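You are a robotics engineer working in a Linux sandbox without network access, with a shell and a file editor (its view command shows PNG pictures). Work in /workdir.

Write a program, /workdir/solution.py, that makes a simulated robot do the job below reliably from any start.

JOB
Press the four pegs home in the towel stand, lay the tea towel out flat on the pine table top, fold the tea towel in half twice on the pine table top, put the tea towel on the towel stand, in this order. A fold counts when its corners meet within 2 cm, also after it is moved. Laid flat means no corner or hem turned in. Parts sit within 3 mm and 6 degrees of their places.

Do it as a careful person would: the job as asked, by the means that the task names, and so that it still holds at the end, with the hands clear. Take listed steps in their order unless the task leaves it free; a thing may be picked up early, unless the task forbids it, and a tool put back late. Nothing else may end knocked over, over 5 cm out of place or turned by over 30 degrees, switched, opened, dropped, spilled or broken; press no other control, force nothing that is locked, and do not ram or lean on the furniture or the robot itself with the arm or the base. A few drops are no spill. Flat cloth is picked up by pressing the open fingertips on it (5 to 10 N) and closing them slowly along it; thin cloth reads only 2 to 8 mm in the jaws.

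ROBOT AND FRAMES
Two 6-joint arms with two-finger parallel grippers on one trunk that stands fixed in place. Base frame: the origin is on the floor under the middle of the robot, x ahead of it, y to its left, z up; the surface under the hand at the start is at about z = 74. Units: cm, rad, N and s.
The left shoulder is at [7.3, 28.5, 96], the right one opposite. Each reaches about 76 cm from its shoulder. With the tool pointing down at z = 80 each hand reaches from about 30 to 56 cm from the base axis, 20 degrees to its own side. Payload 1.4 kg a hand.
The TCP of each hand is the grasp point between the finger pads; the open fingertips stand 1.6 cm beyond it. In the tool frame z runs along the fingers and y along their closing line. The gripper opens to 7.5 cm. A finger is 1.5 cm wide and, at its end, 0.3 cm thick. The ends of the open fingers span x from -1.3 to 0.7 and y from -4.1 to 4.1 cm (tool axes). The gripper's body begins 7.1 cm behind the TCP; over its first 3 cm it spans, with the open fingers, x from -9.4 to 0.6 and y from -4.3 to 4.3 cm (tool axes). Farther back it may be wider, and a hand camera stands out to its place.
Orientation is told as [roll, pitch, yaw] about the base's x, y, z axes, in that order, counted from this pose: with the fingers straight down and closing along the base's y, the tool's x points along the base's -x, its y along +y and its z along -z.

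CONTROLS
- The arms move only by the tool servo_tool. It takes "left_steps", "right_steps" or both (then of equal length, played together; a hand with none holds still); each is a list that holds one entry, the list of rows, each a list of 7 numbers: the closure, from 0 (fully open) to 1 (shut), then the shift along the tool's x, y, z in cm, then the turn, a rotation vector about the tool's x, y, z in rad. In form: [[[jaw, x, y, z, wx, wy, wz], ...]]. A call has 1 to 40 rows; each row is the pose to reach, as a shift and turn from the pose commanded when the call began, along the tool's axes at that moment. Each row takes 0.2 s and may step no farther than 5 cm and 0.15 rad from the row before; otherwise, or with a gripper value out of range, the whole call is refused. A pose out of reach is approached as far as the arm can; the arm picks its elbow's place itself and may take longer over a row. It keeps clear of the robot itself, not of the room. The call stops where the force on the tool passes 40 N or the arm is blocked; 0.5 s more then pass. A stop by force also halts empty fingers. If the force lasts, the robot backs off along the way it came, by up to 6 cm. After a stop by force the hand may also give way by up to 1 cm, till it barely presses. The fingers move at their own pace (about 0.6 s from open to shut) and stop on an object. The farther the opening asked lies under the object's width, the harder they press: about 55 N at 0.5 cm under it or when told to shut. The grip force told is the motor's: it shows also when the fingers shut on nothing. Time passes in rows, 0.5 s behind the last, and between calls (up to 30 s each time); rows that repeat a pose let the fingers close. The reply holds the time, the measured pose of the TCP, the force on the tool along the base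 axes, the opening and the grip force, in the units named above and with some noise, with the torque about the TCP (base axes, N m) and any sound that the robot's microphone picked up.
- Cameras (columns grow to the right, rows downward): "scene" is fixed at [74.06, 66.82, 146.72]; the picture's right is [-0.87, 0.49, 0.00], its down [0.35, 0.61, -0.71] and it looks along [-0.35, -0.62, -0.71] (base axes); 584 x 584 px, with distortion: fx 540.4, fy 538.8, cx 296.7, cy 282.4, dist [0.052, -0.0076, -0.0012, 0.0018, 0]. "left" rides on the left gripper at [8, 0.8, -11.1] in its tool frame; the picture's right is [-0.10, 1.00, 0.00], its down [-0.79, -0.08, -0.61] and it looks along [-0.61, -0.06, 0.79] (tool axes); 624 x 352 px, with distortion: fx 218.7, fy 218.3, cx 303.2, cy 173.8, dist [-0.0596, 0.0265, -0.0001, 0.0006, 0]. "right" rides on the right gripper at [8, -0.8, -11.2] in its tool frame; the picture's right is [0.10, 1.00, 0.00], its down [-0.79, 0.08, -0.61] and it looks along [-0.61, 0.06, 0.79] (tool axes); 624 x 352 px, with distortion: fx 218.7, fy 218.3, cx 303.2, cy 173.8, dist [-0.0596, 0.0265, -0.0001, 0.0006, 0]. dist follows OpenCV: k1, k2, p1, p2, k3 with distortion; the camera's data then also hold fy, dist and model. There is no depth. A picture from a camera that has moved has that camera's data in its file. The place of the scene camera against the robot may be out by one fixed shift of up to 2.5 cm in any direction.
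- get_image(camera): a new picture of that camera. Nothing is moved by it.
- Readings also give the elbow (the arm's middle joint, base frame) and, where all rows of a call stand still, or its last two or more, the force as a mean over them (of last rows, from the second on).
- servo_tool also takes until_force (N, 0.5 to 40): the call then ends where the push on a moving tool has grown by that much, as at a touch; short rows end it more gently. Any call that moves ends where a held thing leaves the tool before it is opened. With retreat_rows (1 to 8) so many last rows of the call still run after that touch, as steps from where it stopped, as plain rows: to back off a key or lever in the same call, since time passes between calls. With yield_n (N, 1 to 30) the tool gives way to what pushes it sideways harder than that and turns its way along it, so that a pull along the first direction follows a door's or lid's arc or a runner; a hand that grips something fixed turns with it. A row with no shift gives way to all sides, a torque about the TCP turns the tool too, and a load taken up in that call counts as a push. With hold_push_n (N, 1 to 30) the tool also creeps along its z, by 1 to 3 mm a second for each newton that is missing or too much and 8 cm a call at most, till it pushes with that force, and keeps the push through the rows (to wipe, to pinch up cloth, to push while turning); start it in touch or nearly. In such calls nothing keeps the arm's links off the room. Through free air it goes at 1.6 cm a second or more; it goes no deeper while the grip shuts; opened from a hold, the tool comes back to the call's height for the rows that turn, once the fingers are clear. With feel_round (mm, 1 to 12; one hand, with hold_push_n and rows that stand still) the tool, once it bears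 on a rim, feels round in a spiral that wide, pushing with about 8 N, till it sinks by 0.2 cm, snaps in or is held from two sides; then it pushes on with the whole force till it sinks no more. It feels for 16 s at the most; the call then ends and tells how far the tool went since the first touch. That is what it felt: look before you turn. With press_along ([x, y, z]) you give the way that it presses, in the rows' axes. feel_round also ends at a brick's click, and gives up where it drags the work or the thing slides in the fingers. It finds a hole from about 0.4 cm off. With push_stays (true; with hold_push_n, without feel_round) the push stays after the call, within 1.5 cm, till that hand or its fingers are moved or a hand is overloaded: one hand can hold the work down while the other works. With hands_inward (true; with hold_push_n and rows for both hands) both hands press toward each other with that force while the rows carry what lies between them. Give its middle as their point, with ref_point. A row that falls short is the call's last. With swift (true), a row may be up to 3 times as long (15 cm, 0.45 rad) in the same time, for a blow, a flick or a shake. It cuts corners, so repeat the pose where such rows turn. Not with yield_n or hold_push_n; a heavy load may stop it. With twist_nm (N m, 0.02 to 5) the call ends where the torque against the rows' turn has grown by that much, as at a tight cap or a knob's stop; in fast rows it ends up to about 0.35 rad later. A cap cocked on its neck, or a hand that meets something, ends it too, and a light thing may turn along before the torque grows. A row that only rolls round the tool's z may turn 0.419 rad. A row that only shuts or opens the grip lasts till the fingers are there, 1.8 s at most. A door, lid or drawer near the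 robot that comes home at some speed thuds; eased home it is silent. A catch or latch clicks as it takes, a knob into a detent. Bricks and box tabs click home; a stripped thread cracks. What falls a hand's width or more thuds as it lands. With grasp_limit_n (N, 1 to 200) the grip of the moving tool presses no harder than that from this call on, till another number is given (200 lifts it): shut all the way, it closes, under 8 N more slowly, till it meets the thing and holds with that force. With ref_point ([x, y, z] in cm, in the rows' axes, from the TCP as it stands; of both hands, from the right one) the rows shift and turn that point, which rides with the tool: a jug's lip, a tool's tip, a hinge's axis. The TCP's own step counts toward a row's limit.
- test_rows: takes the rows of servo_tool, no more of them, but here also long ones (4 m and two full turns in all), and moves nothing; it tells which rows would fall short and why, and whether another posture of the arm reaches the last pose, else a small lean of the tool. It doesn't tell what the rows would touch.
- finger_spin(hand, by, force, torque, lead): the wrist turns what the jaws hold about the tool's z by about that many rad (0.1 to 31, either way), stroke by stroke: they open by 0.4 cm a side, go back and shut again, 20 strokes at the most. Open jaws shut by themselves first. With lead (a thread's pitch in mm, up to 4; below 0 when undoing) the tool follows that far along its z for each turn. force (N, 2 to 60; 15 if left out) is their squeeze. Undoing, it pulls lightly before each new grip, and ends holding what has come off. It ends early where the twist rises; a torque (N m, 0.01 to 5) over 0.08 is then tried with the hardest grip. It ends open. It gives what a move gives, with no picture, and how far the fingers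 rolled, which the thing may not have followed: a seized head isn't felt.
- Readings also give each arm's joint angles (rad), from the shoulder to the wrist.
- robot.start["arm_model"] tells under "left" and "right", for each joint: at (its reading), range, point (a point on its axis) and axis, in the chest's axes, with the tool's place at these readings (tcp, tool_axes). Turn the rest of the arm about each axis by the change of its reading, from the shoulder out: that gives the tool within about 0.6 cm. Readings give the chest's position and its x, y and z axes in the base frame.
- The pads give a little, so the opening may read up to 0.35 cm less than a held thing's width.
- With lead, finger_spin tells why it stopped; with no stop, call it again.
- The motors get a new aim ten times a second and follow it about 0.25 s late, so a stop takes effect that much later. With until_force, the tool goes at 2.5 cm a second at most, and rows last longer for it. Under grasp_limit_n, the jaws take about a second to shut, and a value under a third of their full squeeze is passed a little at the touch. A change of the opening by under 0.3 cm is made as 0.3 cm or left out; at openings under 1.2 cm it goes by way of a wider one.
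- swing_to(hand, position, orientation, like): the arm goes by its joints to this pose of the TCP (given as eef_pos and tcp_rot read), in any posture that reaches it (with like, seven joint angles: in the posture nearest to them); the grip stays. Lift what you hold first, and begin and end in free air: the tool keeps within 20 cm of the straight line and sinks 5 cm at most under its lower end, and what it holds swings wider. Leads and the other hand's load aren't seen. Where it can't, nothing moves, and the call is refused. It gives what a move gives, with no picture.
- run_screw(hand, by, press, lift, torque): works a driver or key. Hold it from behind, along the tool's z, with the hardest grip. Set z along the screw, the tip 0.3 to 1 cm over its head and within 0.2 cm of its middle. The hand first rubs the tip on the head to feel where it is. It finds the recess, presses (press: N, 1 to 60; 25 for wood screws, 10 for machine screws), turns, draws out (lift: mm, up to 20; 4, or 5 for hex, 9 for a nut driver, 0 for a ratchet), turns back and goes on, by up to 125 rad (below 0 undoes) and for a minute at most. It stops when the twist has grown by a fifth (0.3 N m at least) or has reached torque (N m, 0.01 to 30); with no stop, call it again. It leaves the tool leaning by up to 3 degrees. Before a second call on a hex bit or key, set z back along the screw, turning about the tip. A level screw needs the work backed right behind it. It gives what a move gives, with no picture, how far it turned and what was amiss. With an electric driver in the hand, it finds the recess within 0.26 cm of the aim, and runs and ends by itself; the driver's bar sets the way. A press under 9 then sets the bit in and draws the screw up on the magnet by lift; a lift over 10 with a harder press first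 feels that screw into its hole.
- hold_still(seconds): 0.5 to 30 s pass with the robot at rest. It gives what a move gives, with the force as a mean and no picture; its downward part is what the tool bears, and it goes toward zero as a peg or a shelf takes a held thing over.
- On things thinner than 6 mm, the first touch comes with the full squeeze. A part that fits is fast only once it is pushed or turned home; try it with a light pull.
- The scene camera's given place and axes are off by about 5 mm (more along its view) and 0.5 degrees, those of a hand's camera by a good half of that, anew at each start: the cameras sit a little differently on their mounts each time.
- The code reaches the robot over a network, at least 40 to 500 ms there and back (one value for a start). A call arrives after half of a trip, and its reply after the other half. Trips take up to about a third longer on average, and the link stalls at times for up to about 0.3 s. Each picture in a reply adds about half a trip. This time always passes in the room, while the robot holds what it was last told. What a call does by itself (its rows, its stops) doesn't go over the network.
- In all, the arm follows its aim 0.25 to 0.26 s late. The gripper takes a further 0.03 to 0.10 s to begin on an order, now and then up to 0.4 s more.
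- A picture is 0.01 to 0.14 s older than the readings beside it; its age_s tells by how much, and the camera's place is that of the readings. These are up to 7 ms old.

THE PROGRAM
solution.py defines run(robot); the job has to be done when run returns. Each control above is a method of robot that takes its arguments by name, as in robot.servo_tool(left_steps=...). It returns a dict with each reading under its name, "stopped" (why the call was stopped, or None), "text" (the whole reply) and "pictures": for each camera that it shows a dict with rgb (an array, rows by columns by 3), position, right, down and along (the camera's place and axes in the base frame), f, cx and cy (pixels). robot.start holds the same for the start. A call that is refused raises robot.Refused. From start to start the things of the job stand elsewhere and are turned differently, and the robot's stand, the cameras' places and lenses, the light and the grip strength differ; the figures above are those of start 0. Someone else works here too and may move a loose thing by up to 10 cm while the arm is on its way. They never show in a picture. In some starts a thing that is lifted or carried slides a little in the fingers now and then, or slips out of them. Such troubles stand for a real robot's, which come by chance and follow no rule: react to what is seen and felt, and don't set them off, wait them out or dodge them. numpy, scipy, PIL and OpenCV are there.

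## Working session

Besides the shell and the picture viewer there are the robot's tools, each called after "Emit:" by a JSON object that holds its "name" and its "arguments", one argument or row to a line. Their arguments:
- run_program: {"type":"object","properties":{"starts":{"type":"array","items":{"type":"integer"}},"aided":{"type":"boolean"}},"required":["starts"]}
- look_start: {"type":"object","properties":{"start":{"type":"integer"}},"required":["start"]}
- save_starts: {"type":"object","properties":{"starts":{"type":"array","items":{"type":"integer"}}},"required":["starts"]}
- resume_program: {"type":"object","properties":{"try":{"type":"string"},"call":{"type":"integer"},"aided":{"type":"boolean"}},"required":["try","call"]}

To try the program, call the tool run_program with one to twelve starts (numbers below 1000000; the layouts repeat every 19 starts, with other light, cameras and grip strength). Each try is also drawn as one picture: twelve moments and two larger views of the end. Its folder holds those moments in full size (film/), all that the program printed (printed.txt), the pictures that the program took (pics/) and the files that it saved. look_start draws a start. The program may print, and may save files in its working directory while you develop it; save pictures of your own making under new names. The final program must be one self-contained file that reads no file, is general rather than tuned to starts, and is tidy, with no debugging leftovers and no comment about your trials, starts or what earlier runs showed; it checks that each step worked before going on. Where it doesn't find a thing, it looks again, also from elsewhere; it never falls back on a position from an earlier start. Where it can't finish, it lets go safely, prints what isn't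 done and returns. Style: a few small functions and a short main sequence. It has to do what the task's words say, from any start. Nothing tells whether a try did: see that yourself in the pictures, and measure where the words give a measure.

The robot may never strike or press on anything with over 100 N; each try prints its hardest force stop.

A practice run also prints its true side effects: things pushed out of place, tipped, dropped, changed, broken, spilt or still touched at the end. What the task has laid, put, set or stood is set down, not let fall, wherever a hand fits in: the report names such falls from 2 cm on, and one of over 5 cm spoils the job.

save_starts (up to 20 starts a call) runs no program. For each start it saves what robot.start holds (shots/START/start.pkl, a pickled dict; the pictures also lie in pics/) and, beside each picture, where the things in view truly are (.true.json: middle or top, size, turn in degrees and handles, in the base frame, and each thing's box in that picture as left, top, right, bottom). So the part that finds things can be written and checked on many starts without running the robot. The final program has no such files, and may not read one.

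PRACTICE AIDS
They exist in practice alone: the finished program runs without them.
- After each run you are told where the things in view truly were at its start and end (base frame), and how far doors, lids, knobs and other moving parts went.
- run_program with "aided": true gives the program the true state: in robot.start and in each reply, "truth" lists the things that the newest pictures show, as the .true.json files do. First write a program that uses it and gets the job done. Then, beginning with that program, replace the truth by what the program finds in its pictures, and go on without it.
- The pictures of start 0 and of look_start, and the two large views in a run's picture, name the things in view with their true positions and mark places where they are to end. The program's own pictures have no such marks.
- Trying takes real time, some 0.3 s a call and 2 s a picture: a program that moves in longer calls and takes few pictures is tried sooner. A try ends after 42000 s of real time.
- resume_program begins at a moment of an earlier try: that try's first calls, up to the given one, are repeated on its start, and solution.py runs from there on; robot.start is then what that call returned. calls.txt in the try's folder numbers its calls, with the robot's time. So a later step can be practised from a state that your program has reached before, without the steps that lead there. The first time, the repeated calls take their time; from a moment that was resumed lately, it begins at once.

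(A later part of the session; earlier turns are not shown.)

```bash
cd /workdir; ls runs | tail -3; python3 dev/su.py 108; cat src/p1_base.py src/p2_view.py src/p3_find.py
```

```text
108_start128
108_start130
108_start131
119 w0.20 z[-2.2] w0.20 z[-1.6] F32.8/39.3 w0.16 z[-1.9] w0.18 z[-1.6] AD[0.7 0.2 0.2] BC[0.2 0.7 0.9] w0.25 z[-2.1 -1.6] f2 1.6 [[0.8 -0.2 0.4] [0.4 -0.5 -0.1] [-0.4 0.5 0.1] [1.0 -0.2 0.3]] i1.6 w0.40 z[-1.9 -1.5 -2.0 -1.5] i1.5 END 1.5 [0.1 2.6]
120 
121 w0.18 z[-1.5] w0.25 z[-2.2] notF33.6/37.7 w0.16 z[-1.1] w0.23 z[-1.8] notF33.5/37.5 w0.14 z[-1.1] w0.23 z[-2.1] F33.6/38.0 w0.14 z[-1.4] w0.22 z[-1.9] AD[0.2 0.2 0.8] BC[0.5 0.8 0.7] w0.25 z[-2.7 -1.9] f2 1.2 [[0.1 -1.0 0.4] [0.2 0.1 -0.1] [-0.2 -0.1 0.1] [0.2 -0.2 0.4]] i1.1 w0.40 z[-3.2 -1.7 -2.4 -2.5] i1.4 END 1.4 [-0.1 1.0]
122 w0.17 z[-2.2] w0.20 z[-1.4] F33.6/38.3 w0.17 z[-1.8] w0.20 z[-1.7] AD[0.5 -0.0 0.8] BC[0.3 0.4 0.4] w0.26 z[-1.9 -1.6] f2 1.4 [[0.7 -0.2 0.8] [0.1 -0.0 -0.1] [-0.1 0.0 0.1] [0.4 1.1 0.2]] i1.3 w0.46 z[-3.5 0.0 -1.1 -2.8] i1.6 END 1.6 [-0.6 2.0]
123 w0.18 z[-2.5] w0.23 z[-1.4] notF33.7/37.6 w0.13 z[-1.4] w0.23 z[-1.6] notF33.6/37.9 w0.16 z[-2.0] w0.18 z[-1.2] F33.9/38.4 w0.16 z[-2.2] w0.20 z[-1.4] AD[1.4 -0.5 0.5] BC[0.7 0.1 0.6] w0.26 z[-1.6 -1.5] f2 1.6 [[0.8 0.8 1.0] [-0.0 -0.1 -0.1] [0.0 0.1 0.1] [0.3 0.6 0.3]] i1.5 w0.46 z[-2.0 -1.7 -2.1 -1.9] i1.1 END 1.1 [0.4 0.1]
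124 w0.20 z[-2.2] w0.16 z[-1.5] notF32.7/39.5 w0.20 z[-1.4] w0.20 z[-1.9] F33.2/39.2 w0.16 z[-1.0] w0.16 z[-1.8] AD[-2.0 -2.2 1.0] BC[1.4 -1.1 0.7] w0.24 z[-1.1 -2.0] f2 6.7 [[3.7 -3.8 0.0] [-0.6 1.3 0.0] [0.6 -1.3 0.0] [1.0 -1.0 0.3]] i6.7 w0.24 z[-1.0 0.9 -1.5 -1.6] i21.7 END 21.7 [6.1 2.6]
125 w0.17 z[-2.3] w0.19 z[-2.0] F33.5/39.3 w0.17 z[-1.9] w0.17 z[-1.5] AD[0.1 -0.4 0.5] BC[1.2 0.1 1.8] w0.24 z[-2.0 -1.5] f2 2.0 [[0.6 -0.7 0.6] [0.3 0.7 0.1] [-0.3 -0.7 -0.1] [0.7 -1.2 0.3]] i2.0 w0.31 z[-1.8 1.1 -1.8 -1.6] AD[0.4 0.1 0.2] BC[11.0 -22.4 -0.4] END 25.0 [3.8 0.9]
126 w0.19 z[-2.3] w0.19 z[-1.8] F33.1/39.1 w0.19 z[-1.4] w0.19 z[-1.7] AD[0.2 -0.0 0.3] BC[0.8 0.2 0.6] w0.27 z[-2.5 -2.1] f2 1.2 [[-0.2 0.2 0.6] [0.1 -0.1 -0.1] [-0.1 0.1 0.1] [-0.3 0.9 0.2]] i1.4 w0.41 z[-2.9 -1.7 -2.1 -2.3] i1.5 END 1.5 [0.4 2.0]
127 w0.15 z[-1.8] w0.18 z[-1.0] F33.5/39.4 w0.18 z[-1.3] w0.18 z[-1.8] AD[0.2 0.2 0.4] BC[0.8 0.8 0.6] w0.26 z[-2.7 -1.9] f2 1.2 [[-0.3 0.2 0.5] [0.6 0.0 -0.1] [-0.6 -0.0 0.1] [0.3 0.2 0.2]] i1.2 w0.37 z[-2.3 -0.5 -2.1 -1.5] i1.4 END 1.4 [2.0 0.4]
128 w0.17 z[-2.0] w0.23 z[-1.5] notF33.5/37.8 w0.17 z[-1.4] w0.23 z[-1.9] notF33.7/37.8 w0.12 z[-1.2] w0.20 z[-1.7] notF33.8/38.2
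130 w0.18 z[-1.5] w0.23 z[-1.4] F33.5/39.2 w0.18 z[-1.2] w0.18 z[-1.5] AD[0.2 -0.6 0.2] BC[1.7 -0.3 0.6] w0.26 z[-2.0 -2.2] f2 1.2 [[0.6 0.1 0.7] [0.1 0.6 -0.1] [-0.1 -0.6 0.1] [-0.0 0.6 0.2]] i1.2 w0.39 z[-2.4 -1.3 -2.5 -2.3] i1.2 END 1.2 [0.0 1.4]
131 w0.17 z[-1.9] w0.23 z[-1.8] notF33.5/37.6 w0.14 z[-1.6] w0.17 z[-1.6] notF33.5/38.2 w0.14 z[-1.3] w0.20 z[-1.6] notF33.5/38.4
"""Pegs into the towel stand, tea towel laid flat, folded twice and put on the stand."""
import contextlib
import copy
import itertools
import re
from functools import partial, reduce

import cv2
import numpy as np
from scipy.optimize import least_squares
from scipy.spatial.transform import Rotation

TABLE = 74.0
BOARD = TABLE + 1.7
BOARD_HALF, HOLE_HALF, HOLE_RADIUS = 14.0, 12.25, 0.92
PEG_LENGTH, PEG_RADIUS = 6.0, 0.9
TOWEL_LENGTH, TOWEL_WIDTH = 40.0, 34.0
TRAY = np.array([[4.5, 11, 0], [-4.5, 11, 0], [-4.5, -11, 0], [4.5, -11, 0]])
UP = np.array([0.0, 0.0, 1.0])
DOWN = np.diag([-1.0, 1.0, -1.0])
RANDOM = np.random.default_rng(0)


class Trouble(Exception):
    """A step could not be done."""


# ---------------------------------------------------------------- geometry

def rot(vector):
    return Rotation.from_rotvec(np.array(vector, float)).as_matrix()


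def rotvec(matrix):
    return Rotation.from_matrix(matrix).as_rotvec()


def norm(vector):
    return np.linalg.norm(vector, axis=-1)


def unit(vector):
    return vector / (norm(vector)[..., None] + 1e-9)


def at(point, z):
    return np.array([point[0], point[1], z], float)


def way(degrees):
    """The level direction with this heading."""
    angle = np.radians(degrees)
    return np.stack([np.cos(angle), np.sin(angle), 0 * angle], -1)


def heading(vector):
    return np.degrees(np.arctan2(vector[1], vector[0]))


def motion(pivot, vector):
    """The turn by a rotation vector about pivot, as a 4 x 4 matrix."""
    matrix = np.eye(4)
    matrix[:3, :3] = rot(vector)
    matrix[:3, 3] = pivot - matrix[:3, :3] @ pivot
    return matrix


def moved(matrix, point, axes):
    return matrix[:3, :3] @ point + matrix[:3, 3], matrix[:3, :3] @ axes


def lean(towards, degrees):
    """The turn that swings downward fingers towards a heading."""
    return rot(way(towards - 90.0) * np.radians(degrees))


def hand(facing):
    """Fingers straight down, the hand's camera looking towards this heading."""
    return rot(UP * np.radians(facing)) @ DOWN


# ---------------------------------------------------------------- pictures

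class View:
    """A picture with the place of its camera."""

    def __init__(self, picture):
        self.rgb = picture["rgb"].astype(np.float32)
        self.eye = np.array(picture["position"], float)
        self.axes = np.array([picture[k] for k in ("right", "down", "along")], float)
        self.focal, self.middle = np.array([picture["f"], picture["fy"]]), np.array([picture["cx"], picture["cy"]])
        self.dist = picture["dist"]
        self.hidden = np.zeros(self.rgb.shape[:2], np.uint8)

    def corrected(self, error, shift=0.0):
        view, (eye, axes) = copy.copy(self), moved(error, self.eye, self.axes.T)
        view.eye, view.axes = eye + shift, axes.T
        return view

    def project(self, points):
        local = (np.asarray(points) - self.eye) @ self.axes.T
        depth = np.maximum(local[..., 2], 1e-3)
        x, y = np.clip(local[..., 0] / depth, -3, 3), np.clip(local[..., 1] / depth, -3, 3)
        k1, k2, p1, p2, k3 = self.dist
        r2 = np.minimum(x * x + y * y, 3.5)
        gain = 1 + r2 * (k1 + r2 * (k2 + r2 * k3))
        u = x * gain + 2 * p1 * x * y + p2 * (r2 + 2 * x * x)
        v = y * gain + 2 * p2 * x * y + p1 * (r2 + 2 * y * y)
        return np.stack([u, v], -1) * self.focal + self.middle

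    def slide(self, points, z):
        """The points moved along their lines of sight to the height z."""
        rays = np.asarray(points) - self.eye
        return self.eye + rays * (z - self.eye[2]) / rays[..., 2:]

    def hide(self, points, margin=7):
        """Marks the convex hull of the points as not to be looked at."""
        hull = cv2.convexHull(np.round(self.project(points)).astype(np.int32))
        cv2.fillConvexPoly(self.hidden, hull, 1)
        cv2.polylines(self.hidden, [hull], True, 1, margin)

    def tones(self, blur):
        """The blurred colours over the brightness around them; not a number where hidden."""
        around = cv2.blur(cv2.blur(self.rgb.mean(2), (31, 31)), (31, 31)) + 20
        tones = cv2.GaussianBlur(self.rgb, (0, 0), blur) / around[..., None]
        tones[self.hidden > 0] = np.nan
        return tones


def sample(image, pixels):
    pixels = pixels.astype(np.float32)
    return cv2.remap(image, pixels[..., 0], pixels[..., 1], cv2.INTER_LINEAR, borderValue=(np.nan,) * 4)


def edge_merit(view, outlines, merit, blur):
    """How well each point of each convex outline lies on an edge; merit judges the tones inside and outside."""
    pixels, tones = view.project(outlines), view.tones(blur)
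    outward = unit(np.gradient(pixels, axis=1)[..., ::-1] * [1, -1])
    sense = np.sign(((pixels - pixels.mean(1, keepdims=True)) * outward).sum((1, 2)))
    outward *= 1.4 * blur * sense[:, None, None]
    return np.nan_to_num(merit(sample(tones, pixels - outward), sample(tones, pixels + outward)))


def fit(view, outline, merit, guess, spread, blur=2.0, count=3000):
    """Searches guess +- spread for the values whose outline lies best on edges. Gives them and their merit."""
    guess, spread = np.array(guess, float), np.array(spread, float)
    tries = guess + spread * RANDOM.uniform(-1, 1, (count, len(guess)))
    for width in np.geomspace(blur, 0.8, 9):
        merits = edge_merit(view, outline(tries), merit, width).mean(1)
        best = tries[np.argsort(-merits)[:24]]
        pick = RANDOM.integers(0, len(best), (3, 600))
        tries = best[pick[0] // 2] + 0.6 * (best[pick[1]] - best[pick[2]])
        tries += 0.008 * width * spread * RANDOM.normal(size=tries.shape)
        tries = np.clip(np.r_[best, tries], guess - spread, guess + spread)
    note(view, outline(best[:1])[0], merits.max(), best[0])
    return best[0], merits.max()


def black_inside(inside, outside):
    return np.tanh(np.maximum(0.8 - inside.sum(-1) / (outside.sum(-1) + 1e-3), 0) / 0.3)


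def browner_inside(inside, outside):
    return np.tanh((outside - inside) @ [-0.1, 0.6, 0.5] / 0.2)


def any_edge(inside, outside):
    return np.tanh(norm(outside - inside) / 0.4)


def note(*a):
    pass


# ---------------------------------------------------------------- finding the stand and the pegs

def square(stand, half, z):
    """The corners of a square about the middle of a stand, which is given as x, y and heading."""
    return at(stand, z) + half * np.sqrt(2) * way(stand[2] + 45 + 90 * np.arange(4.0))


def on_board(values, points):
    """Points given about the middle of a board's top, for each row of values: x, y, z, heading and two tilts."""
    axes = Rotation.from_euler("zxy", values[:, 3:], degrees=True).as_matrix()
    return values[:, None, :3] + points @ axes.swapaxes(1, 2)


def fit_board(view, tilt):
    """The place of the stand's board as a view shows it, seemingly tilted by up to tilt; or None."""
    out = way(np.repeat(90 * np.arange(4.0), 14))
    rim = BOARD_HALF * out + np.tile(np.linspace(-1, 1, 14), 4)[:, None] * (BOARD_HALF - 0.7) * np.cross(UP, out)

    def outline(v):
        top = on_board(v, rim)
        facing = ((view.eye - top) * (on_board(v, rim + out) - top)).sum(-1) > 0
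        return top - (BOARD - TABLE) * facing[..., None] * UP

    found, _ = fit(view, outline, browner_inside, [54, 32, BOARD, 0, 0, 0], [17, 24, 0, 47, 0, 0], blur=6, count=9000)
    for blur in (4, 2):
        found, merit = fit(view, outline, browner_inside, found, [2.5, 2.5, 3, 5, tilt, tilt], blur)
    return found if merit > 0.4 else None


def find_stand(view):
    """The stand's x, y and heading, or None."""
    found = fit_board(view, 0)
    return None if found is None else np.r_[view.slide(found[:3], BOARD)[:2], found[3]]


def find_hole(view, guess, spread, least=0.45):
    """The middle of a hole near guess and at its height, or None."""
    rim = guess + HOLE_RADIUS * way(np.arange(0, 360, 10.0))
    shift, merit = fit(view, lambda v: rim + v[:, None], black_inside, [0, 0, 0], [spread, spread, 0], blur=1.5)
    return guess + shift if merit > least else None


def peg_outline(eye, middles, axes):
    """Outlines of pegs with these middles and directions."""
    axes = np.broadcast_to(unit(axes), middles.shape)
    side = PEG_RADIUS * unit(np.cross(axes, eye - middles))
    near, half = np.cross(side, axes), PEG_LENGTH / 2 - 0.05
    level = ((eye - middles) * axes).sum(1)[:, None]
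    angles = np.linspace(0.25, np.pi - 0.25, 9)[:, None, None]
    run = np.linspace(0.4 - half, half - 0.4, 11)[:, None, None]
    parts = []
    for end in (1, -1):
        bulge = end * np.sign(level + end * half) * near
        parts += [end * (side * np.cos(angles) - half * axes) + bulge * np.sin(angles), end * (run * axes - side)]
    return middles[:, None] + np.concatenate(parts).swapaxes(0, 1)


def peg_edge(inside, outside):
    """An edge with bare wood inside it."""
    red, green, blue = np.moveaxis(inside / (inside.sum(-1, keepdims=True) + 0.1), -1, 0)
    return any_edge(inside, outside) * np.clip((red - blue) / 0.06, 0, 1) * np.clip((0.2 - red + green) / 0.05, 0, 1)


def find_standing_peg(view, foot, spread, count=3000, least=0.3):
    """The foot of an upright peg within spread of foot and at its height, or None."""
    def outline(v):
        return peg_outline(view.eye, v, UP)

    rise = PEG_LENGTH / 2 * UP
    middle, _ = fit(view, outline, peg_edge, foot + rise, at(spread * np.ones(2), 0), count=count)
    middle, merit = fit(view, outline, peg_edge, middle, [0.6, 0.6, 0.6], blur=1.2, count=1000)
    return at(middle, foot[2]) if merit > least else None


def find_foot(view, foot):
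    """Where the foot of the upright peg in the fingers shows, near the given place; that place if it doesn't."""
    rim = np.roll(peg_outline(view.eye, (foot + PEG_LENGTH / 2 * UP)[None], UP)[0], 2, axis=0)[:13]
    shift, merit = fit(view, lambda v: rim + v[:, None], any_edge, [0, 0, 0], [0.7, 0.7, 0], blur=1.5, count=1000)
    return foot + shift if merit > 0.2 else foot


def find_miss(view, foot, hole):
    """The way from a peg's foot on the board to the hole under it, by the black crescent beside the foot."""
    away = unit(at(foot - view.eye, 0))
    axes, patch = np.array([away, np.cross(UP, away)]), np.float32([[3, 3], [3, -3], [-3, -3], [-3, 3]])
    corners = view.project(foot + patch @ axes).astype(np.float32)
    grid = np.stack(np.meshgrid(*map(np.arange, corners.min(0).round(), corners.max(0))), -1).astype(np.float32)
    u, v = np.moveaxis(cv2.perspectiveTransform(grid, cv2.getPerspectiveTransform(corners, patch)), -1, 0).astype(float)
    guess, distance = axes @ (hole - foot), away @ (foot - view.eye)
    used = ((np.hypot(u - guess[0], v - guess[1]) < 1.45) | (np.hypot(u, v) < 1.3)) & (u < 0.7)
    grey = sample(view.rgb.mean(2), grid)[used]
    grey, shade = grey / np.median(grey), np.exp(-(v / 0.7) ** 2)

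    def drawn(edge, blur):
        return cv2.GaussianBlur(np.clip(0.5 - edge / (np.hypot(*np.gradient(edge)) + 1e-6), 0, 1), (0, 0), blur)

    def misfit(x):
        du, dv = u - x[0], v - x[1]
        peg_rim = np.hypot(np.minimum(du, 0), dv) - PEG_RADIUS * (1 + np.maximum(du, 0) / distance)
        peg = drawn(peg_rim, x[4])
        board = 1 - drawn(np.minimum(peg_rim, np.hypot(du - x[2], dv - x[3]) - HOLE_RADIUS), x[4])
        tones = [peg * k for k in (1, v, v * v, shade)] + [board * k for k in (1, u, v, v * v, shade, u * shade)]
        tones, rest = np.stack(tones, -1)[used], grey - 0.13 * (1 - board - peg)[used]
        return np.r_[tones @ np.linalg.lstsq(tones, rest, rcond=None)[0] - rest, 2 * x[:2], 2 * (x[4] - 0.8)]

    bounds = [-1, -1, -3, -3, 0.4], [1, 1, 3, 3, 1.5]
    best = min((least_squares(misfit, [0, 0, *np.clip(start, -2, 2), 0.8], bounds=bounds, loss="soft_l1", f_scale=0.1,
                              x_scale=0.1, max_nfev=25) for start in (guess, [-0.3, 0.3], [-0.3, -0.3])),
               key=lambda result: result.cost)
    chamfer = 0.17 * min(distance / (view.eye - foot)[2], 1.6)
    log('   fit', best.x, best.cost)
    return (best.x[2:4] + [chamfer, 0]) @ axes
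```

```bash
cd /workdir; cat src/p4_cloth.py src/p5_arm.py src/p6_cell.py
```

```text
# ---------------------------------------------------------------- finding the towel and room to fold it

def redness(view, points):
    """How much redder than the rest of the view it is at these points; not a number where they aren't seen."""
    red, green, blue = np.moveaxis(cv2.GaussianBlur(view.rgb, (0, 0), 0.6) + 12, -1, 0)
    image = np.where(view.hidden, np.nan, np.log(red * blue / green ** 2))
    washed_out = (red > 257) & (green < 200)
    return sample((image - np.nanpercentile(image, 30)) * (1 + 0.8 * np.float32(washed_out)), view.project(points))


def towel_rim(views, middle, half, pitch):
    """The outline of the largest red patch within half of middle and at its height, and which points of it are sure.

    Later views fill in what the first one doesn't show."""
    steps = np.arange(-half, half, pitch)
    grid = middle + np.stack([*np.meshgrid(steps, steps), np.zeros((len(steps), len(steps)))], -1)
    red = reduce(lambda old, new: np.where(np.isnan(old), new, old), [redness(view, grid) for view in views])
    stripes = cv2.getStructuringElement(cv2.MORPH_ELLIPSE, (int(3.8 / pitch) | 1,) * 2)
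    limit = max(0.5 * np.median(np.append(red[red > 0.3], 0.3)), 0.24)
    mask = cv2.morphologyEx(cv2.medianBlur(np.uint8(red > limit), 3), cv2.MORPH_CLOSE, stripes)
    patches = cv2.findContours(mask, cv2.RETR_EXTERNAL, cv2.CHAIN_APPROX_NONE)[0]
    columns, rows = max(patches, key=cv2.contourArea, default=np.zeros((0, 1, 2), int))[:, 0].T
    unseen = cv2.dilate(np.uint8(np.isnan(red)), np.ones((7, 7)), borderValue=1)
    return grid[rows, columns], unseen[rows, columns] == 0


def matched(view, first, z):
    """The view pitched a little, so that the towel shows in it where it does in the first one."""
    grid = np.array([[(x, y, z) for x in range(30, 110)] for y in range(-45, 45)], float)
    red = np.minimum(redness(first, grid), 0.5)
    views = [view.corrected(motion(view.eye, angle * view.axes[0])) for angle in np.linspace(-0.06, 0.06, 17)]
    misfits = [np.nan_to_num(abs(np.minimum(redness(view, grid), 0.5) - red), nan=0.05).mean() for view in views]
    return views[np.argmin(misfits)]


def find_towel(views, z):
    """The towel's corners, anticlockwise from the near left one, and the area it covers; or None."""
    rim, sure = towel_rim(views, np.array([62, 0, z]), 58, 0.2)
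    if len(rim) < 200 or not sure.all():
        return None
    corners = rim[(rim @ way(135 + 90 * np.arange(4)).T).argmax(0)]
    for k in 3 * [0, 1, 2, 3]:
        corners[k] = rim[(rim @ np.cross(corners[k - 3] - corners[k - 1], UP)).argmax()]
    nearest = np.argmin((corners + np.roll(corners, -1, 0))[:, 0])
    return np.roll(corners, -nearest, 0), cv2.contourArea(np.float32(rim[:, :2]))


def find_corner(view, guess, inward, spread=4.0):
    """The tip of a corner within spread of guess and at its height, with the cloth lying towards inward; or None."""
    rim, sure = towel_rim([view], guess, spread + 8, 0.08)
    depths = np.where(norm(rim - guess) < spread + 0.5, rim @ way(inward), np.inf)
    if not np.isfinite(depths).any():
        return None
    close = norm(rim - rim[depths.argmin()]) < 1
    tip = rim[close & (depths < depths.min() + 0.2)].mean(0)
    return tip if sure[close].all() and norm(tip - guess) < spread else None


def corner_heading(view, tip, guess):
    """The heading from a corner's tip into the cloth, midway between its hems."""
    spokes = towel_rim([view], tip, 10, 0.08)[0] - tip
    angles = (heading(spokes[abs(norm(spokes) - 3.2) < 0.6].T) - guess + 180) % 360 - 180
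    return guess + (np.percentile(angles, [20, 80]).mean() if len(angles) else 0)


def find_tray(view):
    """The corners of the empty tray, or None."""
    rim = np.concatenate([np.linspace(a, b, 14)[1:-1] for a, b in zip(TRAY, np.roll(TRAY, -1, 0))])
    found, merit = fit(view, lambda v: on_board(v, rim), black_inside, [40, -27, TABLE + 1, 0, 0, 0],
                       [10, 15, 0, 25, 0, 0], blur=5, count=9000)
    return on_board(found[None], TRAY)[0] if merit > 0.2 else None


def find_edge(view, guess, inward, spread):
    """The point across from guess on the table's edge, with the table lying towards inward; or None."""
    line = at(guess, TABLE) + np.r_[np.arange(-12, 13)[:, None] * way(inward + 90), [60 * way(inward)]]
    found, merit = fit(view, lambda v: line + v[:, None] * way(inward),
                       lambda inside, outside: black_inside(outside, inside), [0], [spread], count=200)
    return at(guess, TABLE) + (found[0] + 0.2) * way(inward) if merit > 0.25 else None


# ---------------------------------------------------------------- the arms

FINGER, OPENING = 1.6, 7.5
STIFFNESS = 1900.0, 7800.0, 7800.0


class Arm:
    """One arm. A pose is a pair of the TCP's place and the tool's axes, corrected for the wrist's measured twist."""

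    def __init__(self, robot, side):
        self.robot, self.side, self.state = robot, side, robot.start
        self.root = at(robot.start["arm_model"][side]["point"][0], robot.start["chest position"][2])
        self.twist, self.jaw = np.zeros(3), float(self.width() < 7)
        self.command, self.adrift, self.sounds = self.reading(), False, ""

    def width(self):
        return self.state[self.side + "_gripper_width"]

    def reading(self):
        turn = Rotation.from_euler("xyz", self.state[self.side + "_tcp_rot"]).as_matrix() @ DOWN
        return np.array(self.state[self.side + "_eef_pos"], float), turn

    def joints(self, point, turn):
        """For a pose: the places of shoulder, wrist and hub, and the axes of the two joints between the last two."""
        hub = point - 16.55 * turn[:, 2] - 4.4 * turn[:, 0]
        out = unit(at(hub - self.root, 0))
        across = np.cross(UP, out)
        down = unit(turn[:, 2] - across * (turn[:, 2] @ across))
        return self.root + 2 * out, hub - 7.4 * down, hub, across, np.cross(across, down)

    def reaches(self, point, turn, margin=1.5):
        point, turn = self.as_read(point, turn)
        shoulder, wrist, hub, across, back = self.joints(point, turn)
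        span, out = min(norm(wrist - shoulder), 51.5), np.cross(across, UP)
        forearm = np.arctan2((wrist - shoulder)[2], (wrist - shoulder) @ out) - np.arccos((span - 62 / span) / 50.4)
        pitch = np.arctan2((hub - wrist) @ out, (wrist - hub)[2])
        return span < 51.45 - margin and forearm - pitch < 0.17 and back @ turn[:, 0] > np.cos(2.0)

    def error(self, point, turn, twist):
        """What takes a pose as read to the true one if the wrist's joints are off by twist.

        The readings are right in place, though not in angle, for fingers that point straight down ahead."""
        def bend(point, turn):
            _, wrist, hub, across, back = self.joints(point, turn)
            return motion(wrist, twist[1] * across) @ motion(hub, twist[0] * back + twist[2] * turn[:, 2])

        ahead, error = self.root + [35, 0, -15], bend(point, turn)
        error[:3, 3] += ahead - moved(bend(ahead, DOWN), ahead, DOWN)[0]
        return error

    def as_true(self, point, turn):
        return moved(self.error(point, turn, self.twist), point, turn)

    def as_read(self, point, turn):
        pose = point, turn
        for _ in range(2):
            pose = moved(np.linalg.inv(self.error(*pose, self.twist)), point, turn)
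        return pose

    def pose(self):
        return self.as_true(*self.reading())

    def tip(self):
        point, turn = self.pose()
        return point + FINGER * turn[:, 2]

    def goal(self):
        return self.as_true(*self.command)

    def outward(self, point, tilt):
        """The pose at point whose fingers lean away from the shoulder by tilt."""
        facing = heading(np.asarray(point) - self.root)
        return np.array(point, float), lean(facing, tilt) @ hand(facing)

    def least_tilt(self, point, least=5):
        return next((tilt for tilt in range(least, 60, 2)
                     if self.reaches(*self.outward(point, tilt), np.interp(tilt, [30, 40], [2.6, 1.5]))), 60)

    def placed(self, tip, turn, towards=None, margins=(2.5, 1.0)):
        """The pose with the fingertips at tip, turned so but leaning as much as the reach asks for."""
        towards = heading(tip - self.root) if towards is None else towards
        for margin, tilt in itertools.product(margins, sorted(range(-30, 70, 2), key=abs)):
            if self.reaches(*tip_at(tip, lean(towards, tilt) @ turn), margin):
                return tip_at(tip, lean(towards, tilt) @ turn)
        return tip_at(tip, turn)

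    def can_take(self, *poses):
        """Whether the arm gets through these poses without meeting the robot."""
        rows = copy.copy(self).rows(poses, [])
        return "would fall short" not in self.robot.test_rows(**{self.side + "_steps": rows})["text"]

    def pressing(self, point, turn, force):
        """The pose to command so that the soft joints press straight down with force at this pose."""
        shoulder, wrist = self.joints(point, turn)[:2]
        pose = point, turn
        for pivot, stiffness in zip((wrist, self.state[self.side + "_elbow"], shoulder), STIFFNESS):
            pose = moved(motion(pivot, np.cross(point - pivot, -force * UP) / stiffness), *pose)
        return pose

    def rows(self, poses, jaws):
        (origin, axes), rows = self.command, []
        for k, pose in enumerate(poses):
            point, turn = self.command = self.as_read(*pose)
            self.jaw = jaws[k] if k < len(jaws) else self.jaw
            rows.append([self.jaw, *(axes.T @ (point - origin)), *rotvec(axes.T @ turn)])
        return [rows]

    def move(self, *poses, **options):
        move({self: poses}, **options)

    def grip(self, jaw):
        self.move(self.goal(), jaw=jaw)

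    def shift(self, vector, **options):
        point, turn = self.goal()
        self.move((point + vector, turn), **options)

    def anchor(self):
        """In free air: makes the commanded pose known again after a call that was cut short."""
        if self.adrift:
            point, turn = self.command
            with contextlib.suppress(self.robot.Refused):
                self.state = self.robot.swing_to(
                    hand=self.side, position=list(point), like=self.state[self.side + "_joint angles"],
                    orientation=list(Rotation.from_matrix(turn @ DOWN).as_euler("xyz")))
                self.adrift = False

    def look(self):
        self.state = self.robot.hold_still(seconds=0.5)
        view = View(self.robot.get_image(camera=self.side)["pictures"][self.side])
        point, turn = self.reading()
        parts = [itertools.product((-9, -0.2), (-5.3, 5.3), (-7, -10))]
        for side in (-1, 1):
            inner = side * self.width() / 2
            parts.append([*itertools.product((-1.3, 0.8), (inner, inner + side * 0.4), [1.8]),
                          *itertools.product((-4, 0.8), (inner, inner + side * 2.6), [-6]),
                          *itertools.product((-9, 0.5), (inner - side * 2, inner + side * 2.6), [-7.5])])
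        for part in parts:
            view.hide(point + np.array(list(part)) @ turn.T)
        self.view = view.corrected(self.error(point, turn, self.twist))
        return self.view


def play(paths, jaws=None, **options):
    """Runs one row for each pose of each arm's path, with the jaws listed for it. Gives the rows left, and why."""
    count = max(map(len, paths.values()))
    for first in range(0, count, 40):
        steps = {arm.side + "_steps": arm.rows(path[first:first + 40], (jaws or {}).get(arm, [])[first:])
                 for arm, path in paths.items()}
        reply = next(iter(paths)).robot.servo_tool(**steps, **options)
        for arm in paths:
            arm.state = reply
            arm.sounds += reply.get("heard") or ""
        why = reply["stopped"] or next((f"{key}: {reply[key]}" for key in reply if "out of reach" in key), None)
        if why:
            for arm in paths:
                arm.command, arm.adrift = arm.reading(), True
            row = re.search(r"row (\d+)", why)
            return max(count - first - int(row[1] if row else 1), 1), why
    return 0, None


def tip_at(tip, turn):
    return tip - FINGER * turn[:, 2], turn


def between(first, last, share):
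    return first[0] + share * (last[0] - first[0]), first[1] @ rot(share * rotvec(first[1].T @ last[1]))


def move(stations, jaw=None, step=4.0, rest=1, patience=3):
    """Takes the arms together through their lists of poses, in straight lines; goes on after a harmless stop."""
    paths = {arm: [arm.goal()] for arm in stations}
    for poses in zip(*stations.values()):
        legs = [(path[-1], pose) for path, pose in zip(paths.values(), poses)]
        count = 1 + int(max(max(norm(b[0] - a[0]) / step, norm(rotvec(a[1].T @ b[1])) / 0.13) for a, b in legs))
        for path, leg in zip(paths.values(), legs):
            path += [between(*leg, (i + 1) / count) for i in range(count)]
    left, why = play({arm: path[1:] + path[-1:] * rest for arm, path in paths.items()},
                     None if jaw is None else {arm: [jaw] for arm in paths})
    if why and max(norm(arm.goal()[0] - path[-1][0]) for arm, path in paths.items()) + 2 * ("reach" not in why) > 1:
        patience -= 1 if "reach" in why or "left the tool" in why else 2
        if patience < 0:
            raise Trouble(why)
        move({arm: path[-max(left - rest, 1):] for arm, path in paths.items()}, None, step + 0.1, rest, patience)


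def together(*stations, **options):
    """Moves the arms through stations that each give a pose for every arm."""
    move({arm: [station[arm] for station in stations] for arm in stations[0]}, **options)


# ---------------------------------------------------------------- the workplace

class Cell:
    """Both arms, the scene camera and what is known of the stand."""

    def __init__(self, robot):
        self.robot, self.left, self.right = robot, Arm(robot, "left"), Arm(robot, "right")
        self.scene_error, self.stand = (np.eye(4), np.zeros(3)), None

    def scene(self):
        return View(self.robot.get_image(camera="scene")["pictures"]["scene"]).corrected(*self.scene_error)

    def park(self, *arms, jaw=None):
        move({arm: [arm.outward(at([29, 0.85 * arm.root[1]], 99), 10)] for arm in arms}, jaw)
        for arm in arms:
            arm.anchor()

    def make_way(self, arm):
        """Takes an arm out to its side, so that the other one can work in the middle."""
        arm.move(arm.outward(at([32, 1.3 * arm.root[1]], 96), 5))
        arm.anchor()

    def stand_views(self):
        yield self.scene()
        for place, tilt in (([30, 26, 104], 20), ([36, 42, 106], 25), ([38, 14, 102], 20)):
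            self.left.move(self.left.outward(place, tilt))
            yield self.left.look()

    def locate_stand(self):
        for view in self.stand_views():
            self.stand = find_stand(view)
            if self.stand is not None:
                return self.stand
        raise Trouble("the stand is not to be seen")


def sight_holes(view, tilt):
    board = fit_board(view, tilt)
    guesses = [] if board is None else on_board(board[None], square([0, 0, 0], HOLE_HALF, 0))[0]
    holes = [find_hole(view, guess, 1.6, least=0.25) for guess in guesses]
    return np.array([hole for hole in holes if hole is not None]).reshape(-1, 3)


def solve_mounts(stand, sightings):
    """Fits the stand, a twist for each of the three cameras and a shift for each picture to the holes seen."""
    def misses(values):
        holes = square(values[:3], HOLE_HALF, BOARD)
        twists, shifts = values[3:12].reshape(3, 3), values[12:].reshape(-1, 3)
        errors = [twists / [[0.008], [0.07], [0.07]]]
        for (camera, error, view, seen), shift in zip(sightings, shifts):
            nearest = holes[norm(seen[:, None] - square(stand, HOLE_HALF, BOARD)).argmin(1)]
            errors += [(view.corrected(error(twists[camera]), shift).project(nearest) - view.project(seen)) / 0.5,
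                       shift / (0.3 if camera else 1.5)]
        return np.concatenate([np.ravel(error) for error in errors])

    result = least_squares(misses, np.r_[stand, np.zeros(9 + 3 * len(sightings))], loss="soft_l1", x_scale="jac")
    log('shifts', result.x[15:])
    return result.x[:3], result.x[3:12].reshape(3, 3), result.x[12:15], result.cost


def calibrate(cell):
    """Measures from the stand's holes how the scene camera and the wrists truly sit."""
    left, right = cell.left, cell.right
    for veer in (0, -14, 14):
        cell.park(left, right, jaw=1.0)
        stand, sightings = cell.locate_stand(), []
        for arm, place, tilt in ((right, [35, stand[1] - 32, 100], 32), (right, [42, stand[1] - 29, 94], 42),
                                 (left, [30, stand[1] - 9, 101], 17), (left, [35, stand[1] + 10, 97], 20)):
            if arm is left:
                cell.park(right)
            facing = heading(at(stand, 0) - place) + veer
            arm.move((np.array(place), lean(facing, tilt) @ hand(facing)))
            view = arm.look()
            sightings.append((1 + (arm is right), partial(arm.error, *arm.reading()), view, sight_holes(view, 8)))
        cell.park(left)
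        view = cell.scene()
        sightings.insert(0, (0, partial(motion, view.eye), view, sight_holes(view, 0)))
        stand, twists, shift, cost = solve_mounts(stand, sightings)
        counts = [len(sighting[3]) for sighting in sightings]
        log("calibration", stand, np.degrees(twists), shift, cost, counts, truth('towel stand')[:1] and truth('towel stand')[0]['centre'])
        if cost < 45 and min(sum(counts[1:3]), sum(counts[3:])) >= 5:
            cell.stand, cell.scene_error = stand, (motion(view.eye, twists[0]), shift)
            left.twist, right.twist = twists[1:]
            return
    raise Trouble("the cameras could not be matched to the stand")


def log(*a):
    pass
```

```bash
cd /workdir; cat src/p7_pegs.py; cat dev/c.sh; cat dev/debug.py
```

```text
# ---------------------------------------------------------------- the pegs

GRIP_HEIGHT = 4.0
TRAY_FLOOR = TABLE + 0.4
RELAY = np.array([40.0, -4.0, TABLE])


def holds_peg(arm):
    return 1.4 < arm.width() < 2.1


def over_peg(arm, foot, height, tilt):
    """The pose that puts the middle of the pads on the upright through foot, so high above it."""
    point, turn = arm.outward(foot + height * UP, tilt)
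    return point + 0.45 * turn[:, 0], turn


def take_standing_peg(arm, foot, tilt):
    """Grips an upright peg. Gives where its foot is in the tool's axes."""
    expected, out = foot, unit(at(foot - arm.root, 0))
    for height, spread in ((11.5, 2.6), (8.0, 1.0)):
        arm.move(over_peg(arm, foot, height, tilt), jaw=0.5)
        foot = find_standing_peg(arm.look(), foot, spread, least=0.18)
        if foot is None:
            raise Trouble("the peg is no longer where it was")
    log('peg seen', (foot - expected) @ out, (foot - expected) @ np.cross(UP, out), tilt, pegs_near(arm))
    if norm(foot - expected) < 2:
        doubt_of_range = min(tilt / 50, 0.75)
        foot = foot + doubt_of_range * ((expected - foot) @ out) * out
    point, turn = over_peg(arm, foot, GRIP_HEIGHT, tilt)
    arm.move((point, turn), step=2)
    settle({arm: point + FINGER * turn[:, 2]}, (1, 1, 0), steps=2)
    arm.grip(1.0)
    point, turn = arm.pose()
    arm.drop = (turn.T @ (foot - point)) * [1, 0, 1]
    return arm.drop


def carrying(arm, drop, foot, tilt):
    """The pose that brings the held peg's foot, at drop in the tool's axes, to this place."""
    if not holds_peg(arm):
        raise Trouble("the peg is not in the fingers")
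    turn = arm.outward(foot, tilt)[1]
    return foot - turn @ drop, turn


def stand_peg(arm, drop, tilt):
    """Stands the held peg between the two hands."""
    arm.move(carrying(arm, drop, RELAY + 3 * UP, tilt))
    arm.look(); log("carried", arm.width(), pegs_near(arm))
    arm.move(carrying(arm, drop, RELAY - 0.7 * UP, tilt), step=1)
    arm.grip(0.5)
    arm.shift(8 * UP, step=2)


def peg_in_tray(arm):
    for place in ([41, -24], [41, -35], [45, -29], [42, -15]):
        arm.move(arm.outward(at(place, 92), -4), jaw=0.5)
        foot = find_standing_peg(arm.look(), at(place, TRAY_FLOOR), np.array([7.5, 10]), count=12000, least=0.62)
        if foot is not None:
            return foot
    raise Trouble("no peg is to be seen")


def peg_left_standing(cell):
    """The foot of a peg that stands on the table between the hands, or None."""
    for arm, tilt in ((cell.left, 10), (cell.right, 5)):
        arm.move(over_peg(arm, RELAY, 16, tilt), jaw=0.5)
        foot = find_standing_peg(arm.look(), RELAY, 9.0, count=15000, least=0.4)
        cell.park(arm)
        if foot is not None:
            return foot
    return None


def fetch_peg(cell):
    """The right hand brings a peg from the tray to the left one. Gives its foot."""
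    right = cell.right
    drop = take_standing_peg(right, peg_in_tray(right), 5)
    right.shift(7 * UP, step=2)
    right.move((at(RELAY, right.goal()[0][2]), right.outward(RELAY, 5)[1]), step=2.5)
    stand_peg(right, drop, 5)
    cell.park(right)
    return RELAY


def held_foot(arm, drop):
    point, turn = arm.pose()
    return point + turn @ drop


def touch_down(arm, point, turn):
    """Comes down on point always by the same way, so that friction and play in the joints leave the same error."""
    out, aside = unit(at(point - arm.root, 0)), turn[:, 1]
    arm.move((at(arm.goal()[0], point[2] + 2.4), turn), (point + 2.6 * UP - 1.5 * out + 1.3 * aside, turn),
             (point + 1.3 * UP, turn), (point + 0.6 * UP, turn), (point - 0.1 * UP, turn),
             arm.pressing(point - 0.3 * UP, turn, 3.0), step=1.6)


def press_home(arm, turn, level):
    """Tries the peg with a light push and, if it sinks under level, presses until it snaps. Tells whether it is in."""
    start, arm.sounds = arm.pose()[0], ""
    for force in (13, 22, 31):
        with contextlib.suppress(Trouble):
            arm.move(arm.pressing(start - 0.5 * UP, turn, force), step=2.5, rest=2, patience=0)
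        z = arm.pose()[0][2]
        arm.move(arm.pressing(at(start, level - 0.8), turn, 1.0), step=3)
        log("press", force, z - level, arm.pose()[0][2] - level)
        if "snap" in arm.sounds or arm.pose()[0][2] > level - 0.35:
            break
    return "snap" in arm.sounds or arm.pose()[0][2] < level - 0.35


def work_peg_in(arm, drop, hole, tilt):
    """Sets the held peg a little beyond the hole, sees the miss, and corrects it until the peg goes home."""
    level, first, aims, presses, out = 0, hole, [], 0, unit(at(hole - arm.root, 0))
    point, turn = carrying(arm, drop, hole + 0.9 * out, tilt)
    for _ in range(10):
        touch_down(arm, point, turn)
        foot, height = held_foot(arm, drop), arm.pose()[0][2]
        miss = find_miss(arm.look(), foot, at(hole, foot[2]))
        level, hole = max(level, height), foot + miss
        log("peck", miss, 'foot', foot - first, 'hole', hole - first, 'land', arm.pose()[0] - point, arm.width(), pegs_near(arm))
        if holds_peg(arm) and (height < level - 0.15 or norm(miss) < 0.22):
            presses += 1
            if press_home(arm, turn, level):
                return True
        if presses == 3 or not holds_peg(arm):
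            break
        if norm((hole - first)[:2]) > 1.3:
            hole, miss = first, at(first - foot, 0) + 0.5 * out
        hidden_behind_peg = miss @ out > 0.07
        aims.append(point + miss + 0.15 * hidden_behind_peg * out)
        point = np.mean(aims[-2:], axis=0)
    return False


def insert_peg(cell, foot, hole):
    arm = cell.left
    tilt = arm.least_tilt(hole + (GRIP_HEIGHT + 2.5) * UP, 10)
    drop = take_standing_peg(arm, foot, tilt)
    arm.shift(4 * UP, step=2)
    point, turn = arm.pose()
    drop = turn.T @ (find_foot(arm.look(), held_foot(arm, drop)) - point)
    log("held", drop, tilt, pegs_near(arm))
    out = unit(at(hole - arm.root, 0))
    above = carrying(arm, drop, hole + 5.5 * UP - (tilt - 10) / 12 * out, tilt)
    arm.move(carrying(arm, drop, hole + 2.5 * UP + 5 * unit(at(RELAY - hole, 0)) - (tilt - 10) / 12 * out, tilt), above, step=2.5)
    hole = find_hole(arm.look(), hole, 2.5)
    if hole is not None:
        arm.move(carrying(arm, drop, hole + 2.5 * UP, tilt))
        hole = find_hole(arm.look(), hole, 1.2)
    if hole is None or not work_peg_in(arm, drop, hole, tilt):
        arm.move((at(arm.goal()[0], above[0][2]), arm.goal()[1]), carrying(arm, drop, RELAY + 7 * UP, tilt))
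        stand_peg(arm, drop, tilt)
        raise Trouble("the peg did not go into its hole")
    for regrips_left in (2, 1, 0):
        arm.grip(0.5)
        arm.move((arm.goal()[0] + 3 * UP - out, above[1]), above, step=2)
        if "snap" in arm.sounds or not regrips_left:
            break
        log('REGRIP')
        take_standing_peg(arm, hole - 0.6 * UP, tilt)
        press_home(arm, arm.goal()[1], arm.pose()[0][2] + 0.5)
    arm.look(); log('DONE', pegs_near(arm))
    cell.park(arm)


def stand_back(cell):
    """Puts down what the hands hold, raises them and takes them out of the way."""
    for arm in (cell.left, cell.right):
        with contextlib.suppress(Trouble, cell.robot.Refused):
            point, turn = arm.pose()
            arm.move((at(point, max(point[2], TABLE + 14)), turn), jaw=None if holds_peg(arm) else 0.5, step=2)
            if holds_peg(arm):
                stand_peg(arm, arm.drop, 5 if arm is cell.right else 20)
            cell.park(arm)


def press_pegs(cell):
    empty, failures = list(np.argsort(norm(square(cell.stand, HOLE_HALF, BOARD) - RELAY))), 0
    while empty:
        try:
            foot = peg_left_standing(cell) if failures else None
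            foot = fetch_peg(cell) if foot is None else foot
            insert_peg(cell, foot, square(cell.locate_stand(), HOLE_HALF, BOARD)[empty[-1]])
            empty.pop()
        except Trouble as trouble:
            log('RETRY', trouble)
            failures += 1
            stand_back(cell)
            if failures > 4:
                raise
#!/bin/bash
# c.sh ["experiment body"]: build src + diagnostics (+ resume experiment)
cd /workdir
if [ -n "$1" ]; then sed -n '1,/^    return cell/p' dev/clib.py > dev/var.py; printf 'def experiment(robot):\n    %s\n' "$1" >> dev/var.py; ./build.sh dev/spy.py dev/var.py; else ./build.sh dev/spy.py; fi


# ---- dev wrapper
import pickle, time, traceback
np.set_printoptions(precision=2, suppress=True, linewidth=200)
DBG = dict(n=0, clock=0, truth=None, fits=[], views=[], calls=0)
LOG = open('log.txt', 'w')
def truth(name):
    return [t for t in DBG['truth'] or [] if t['name'] == name and 'centre' in t]
def log(*a):
    print(f"{DBG['clock']:6.1f} c{DBG['calls']} p{DBG['n']}", *[round(float(x), 2) if isinstance(x, (float, np.floating)) else (x.round(2).tolist() if isinstance(x, np.ndarray) else x) for x in a], file=LOG, flush=True)
def note(view, outline, merit, x):
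    DBG['fits'].append((DBG['n'], view.project(outline), float(merit), np.array(x)))
class Spy:
    def __init__(s, robot): s.r = robot; s.start = robot.start; s.Refused = robot.Refused; DBG['truth'] = robot.start.get('truth')
    def __getattr__(s, name):
        def f(**kw):
            r = getattr(s.r, name)(**kw); DBG['clock'] = r.get('clock', DBG['clock']); DBG['calls'] += 1
            if name == 'get_image': DBG['truth'] = r.get('truth')
            w = [r.get(h + '_gripper_width') for h in ('left', 'right')]; o = DBG.get('w', w); DBG['w'] = [b if a is None else a for a, b in zip(w, o)]
            if any(a is not None and b is not None and 0.05 < b < 0.9 and a < 0.9 and abs(a - b) > 0.025 for a, b in zip(w, o)): log('  width', o, w, r.get('left_finger_force'), r.get('right_finger_force'))
            if r.get('heard') or r.get('stopped'): log('  !!', name, r.get('heard'), r.get('stopped'))
            for k in r:
                if 'out of reach' in k: log('  !!', k, r[k])
            return r
        return f
def _spy_view(f):
    def g(self, *a, **k):
        v = f(self, *a, **k); DBG['n'] += 1
        d = dict(v.__dict__); d['rgb'] = v.rgb.astype(np.uint8); d['truth'] = DBG['truth']; d['clock'] = DBG['clock']
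        if isinstance(self, Arm): d['pose'] = self.pose(); d['width'] = self.width(); d['q'] = self.state[self.side + '_joint angles']; d['read'] = self.reading()
        pickle.dump(d, open(f"v{DBG['n']:03d}_{getattr(self, 'side', 'scene')}.pkl", 'wb'))
        return v
    return g
Arm.look = _spy_view(Arm.look); Cell.scene = _spy_view(Cell.scene)
_run = run
def run(robot):
    t = time.time()
    try:
        (experiment if 'experiment' in globals() else _run)(Spy(robot))
    except Exception:
        log(traceback.format_exc()); print(traceback.format_exc().splitlines()[-1][:150])
    pickle.dump(DBG['fits'], open('fits.pk', 'wb')); print('real s', int(time.time() - t))
def pegs_near(arm):
    P = truth('pine peg')
    if not P: return ''
    p, R = arm.pose(); t = min(P, key=lambda t: norm(t['centre'] - p)); c = np.array(t['centre']); S = truth('towel stand'); d = ''
    if S:
        H = square([*S[0]['centre'][:2], S[0]['yaw']], HOLE_HALF, BOARD); d = H[norm(H - c).argmin()] - c; d = d[:2].round(2).tolist() if norm(d[:2]) < 3 else ''
    return f"[true {t['centre']} tilt {t['tilt']} inhand {(R.T @ (c - p)).round(1).tolist()} tohole {d}]"
```

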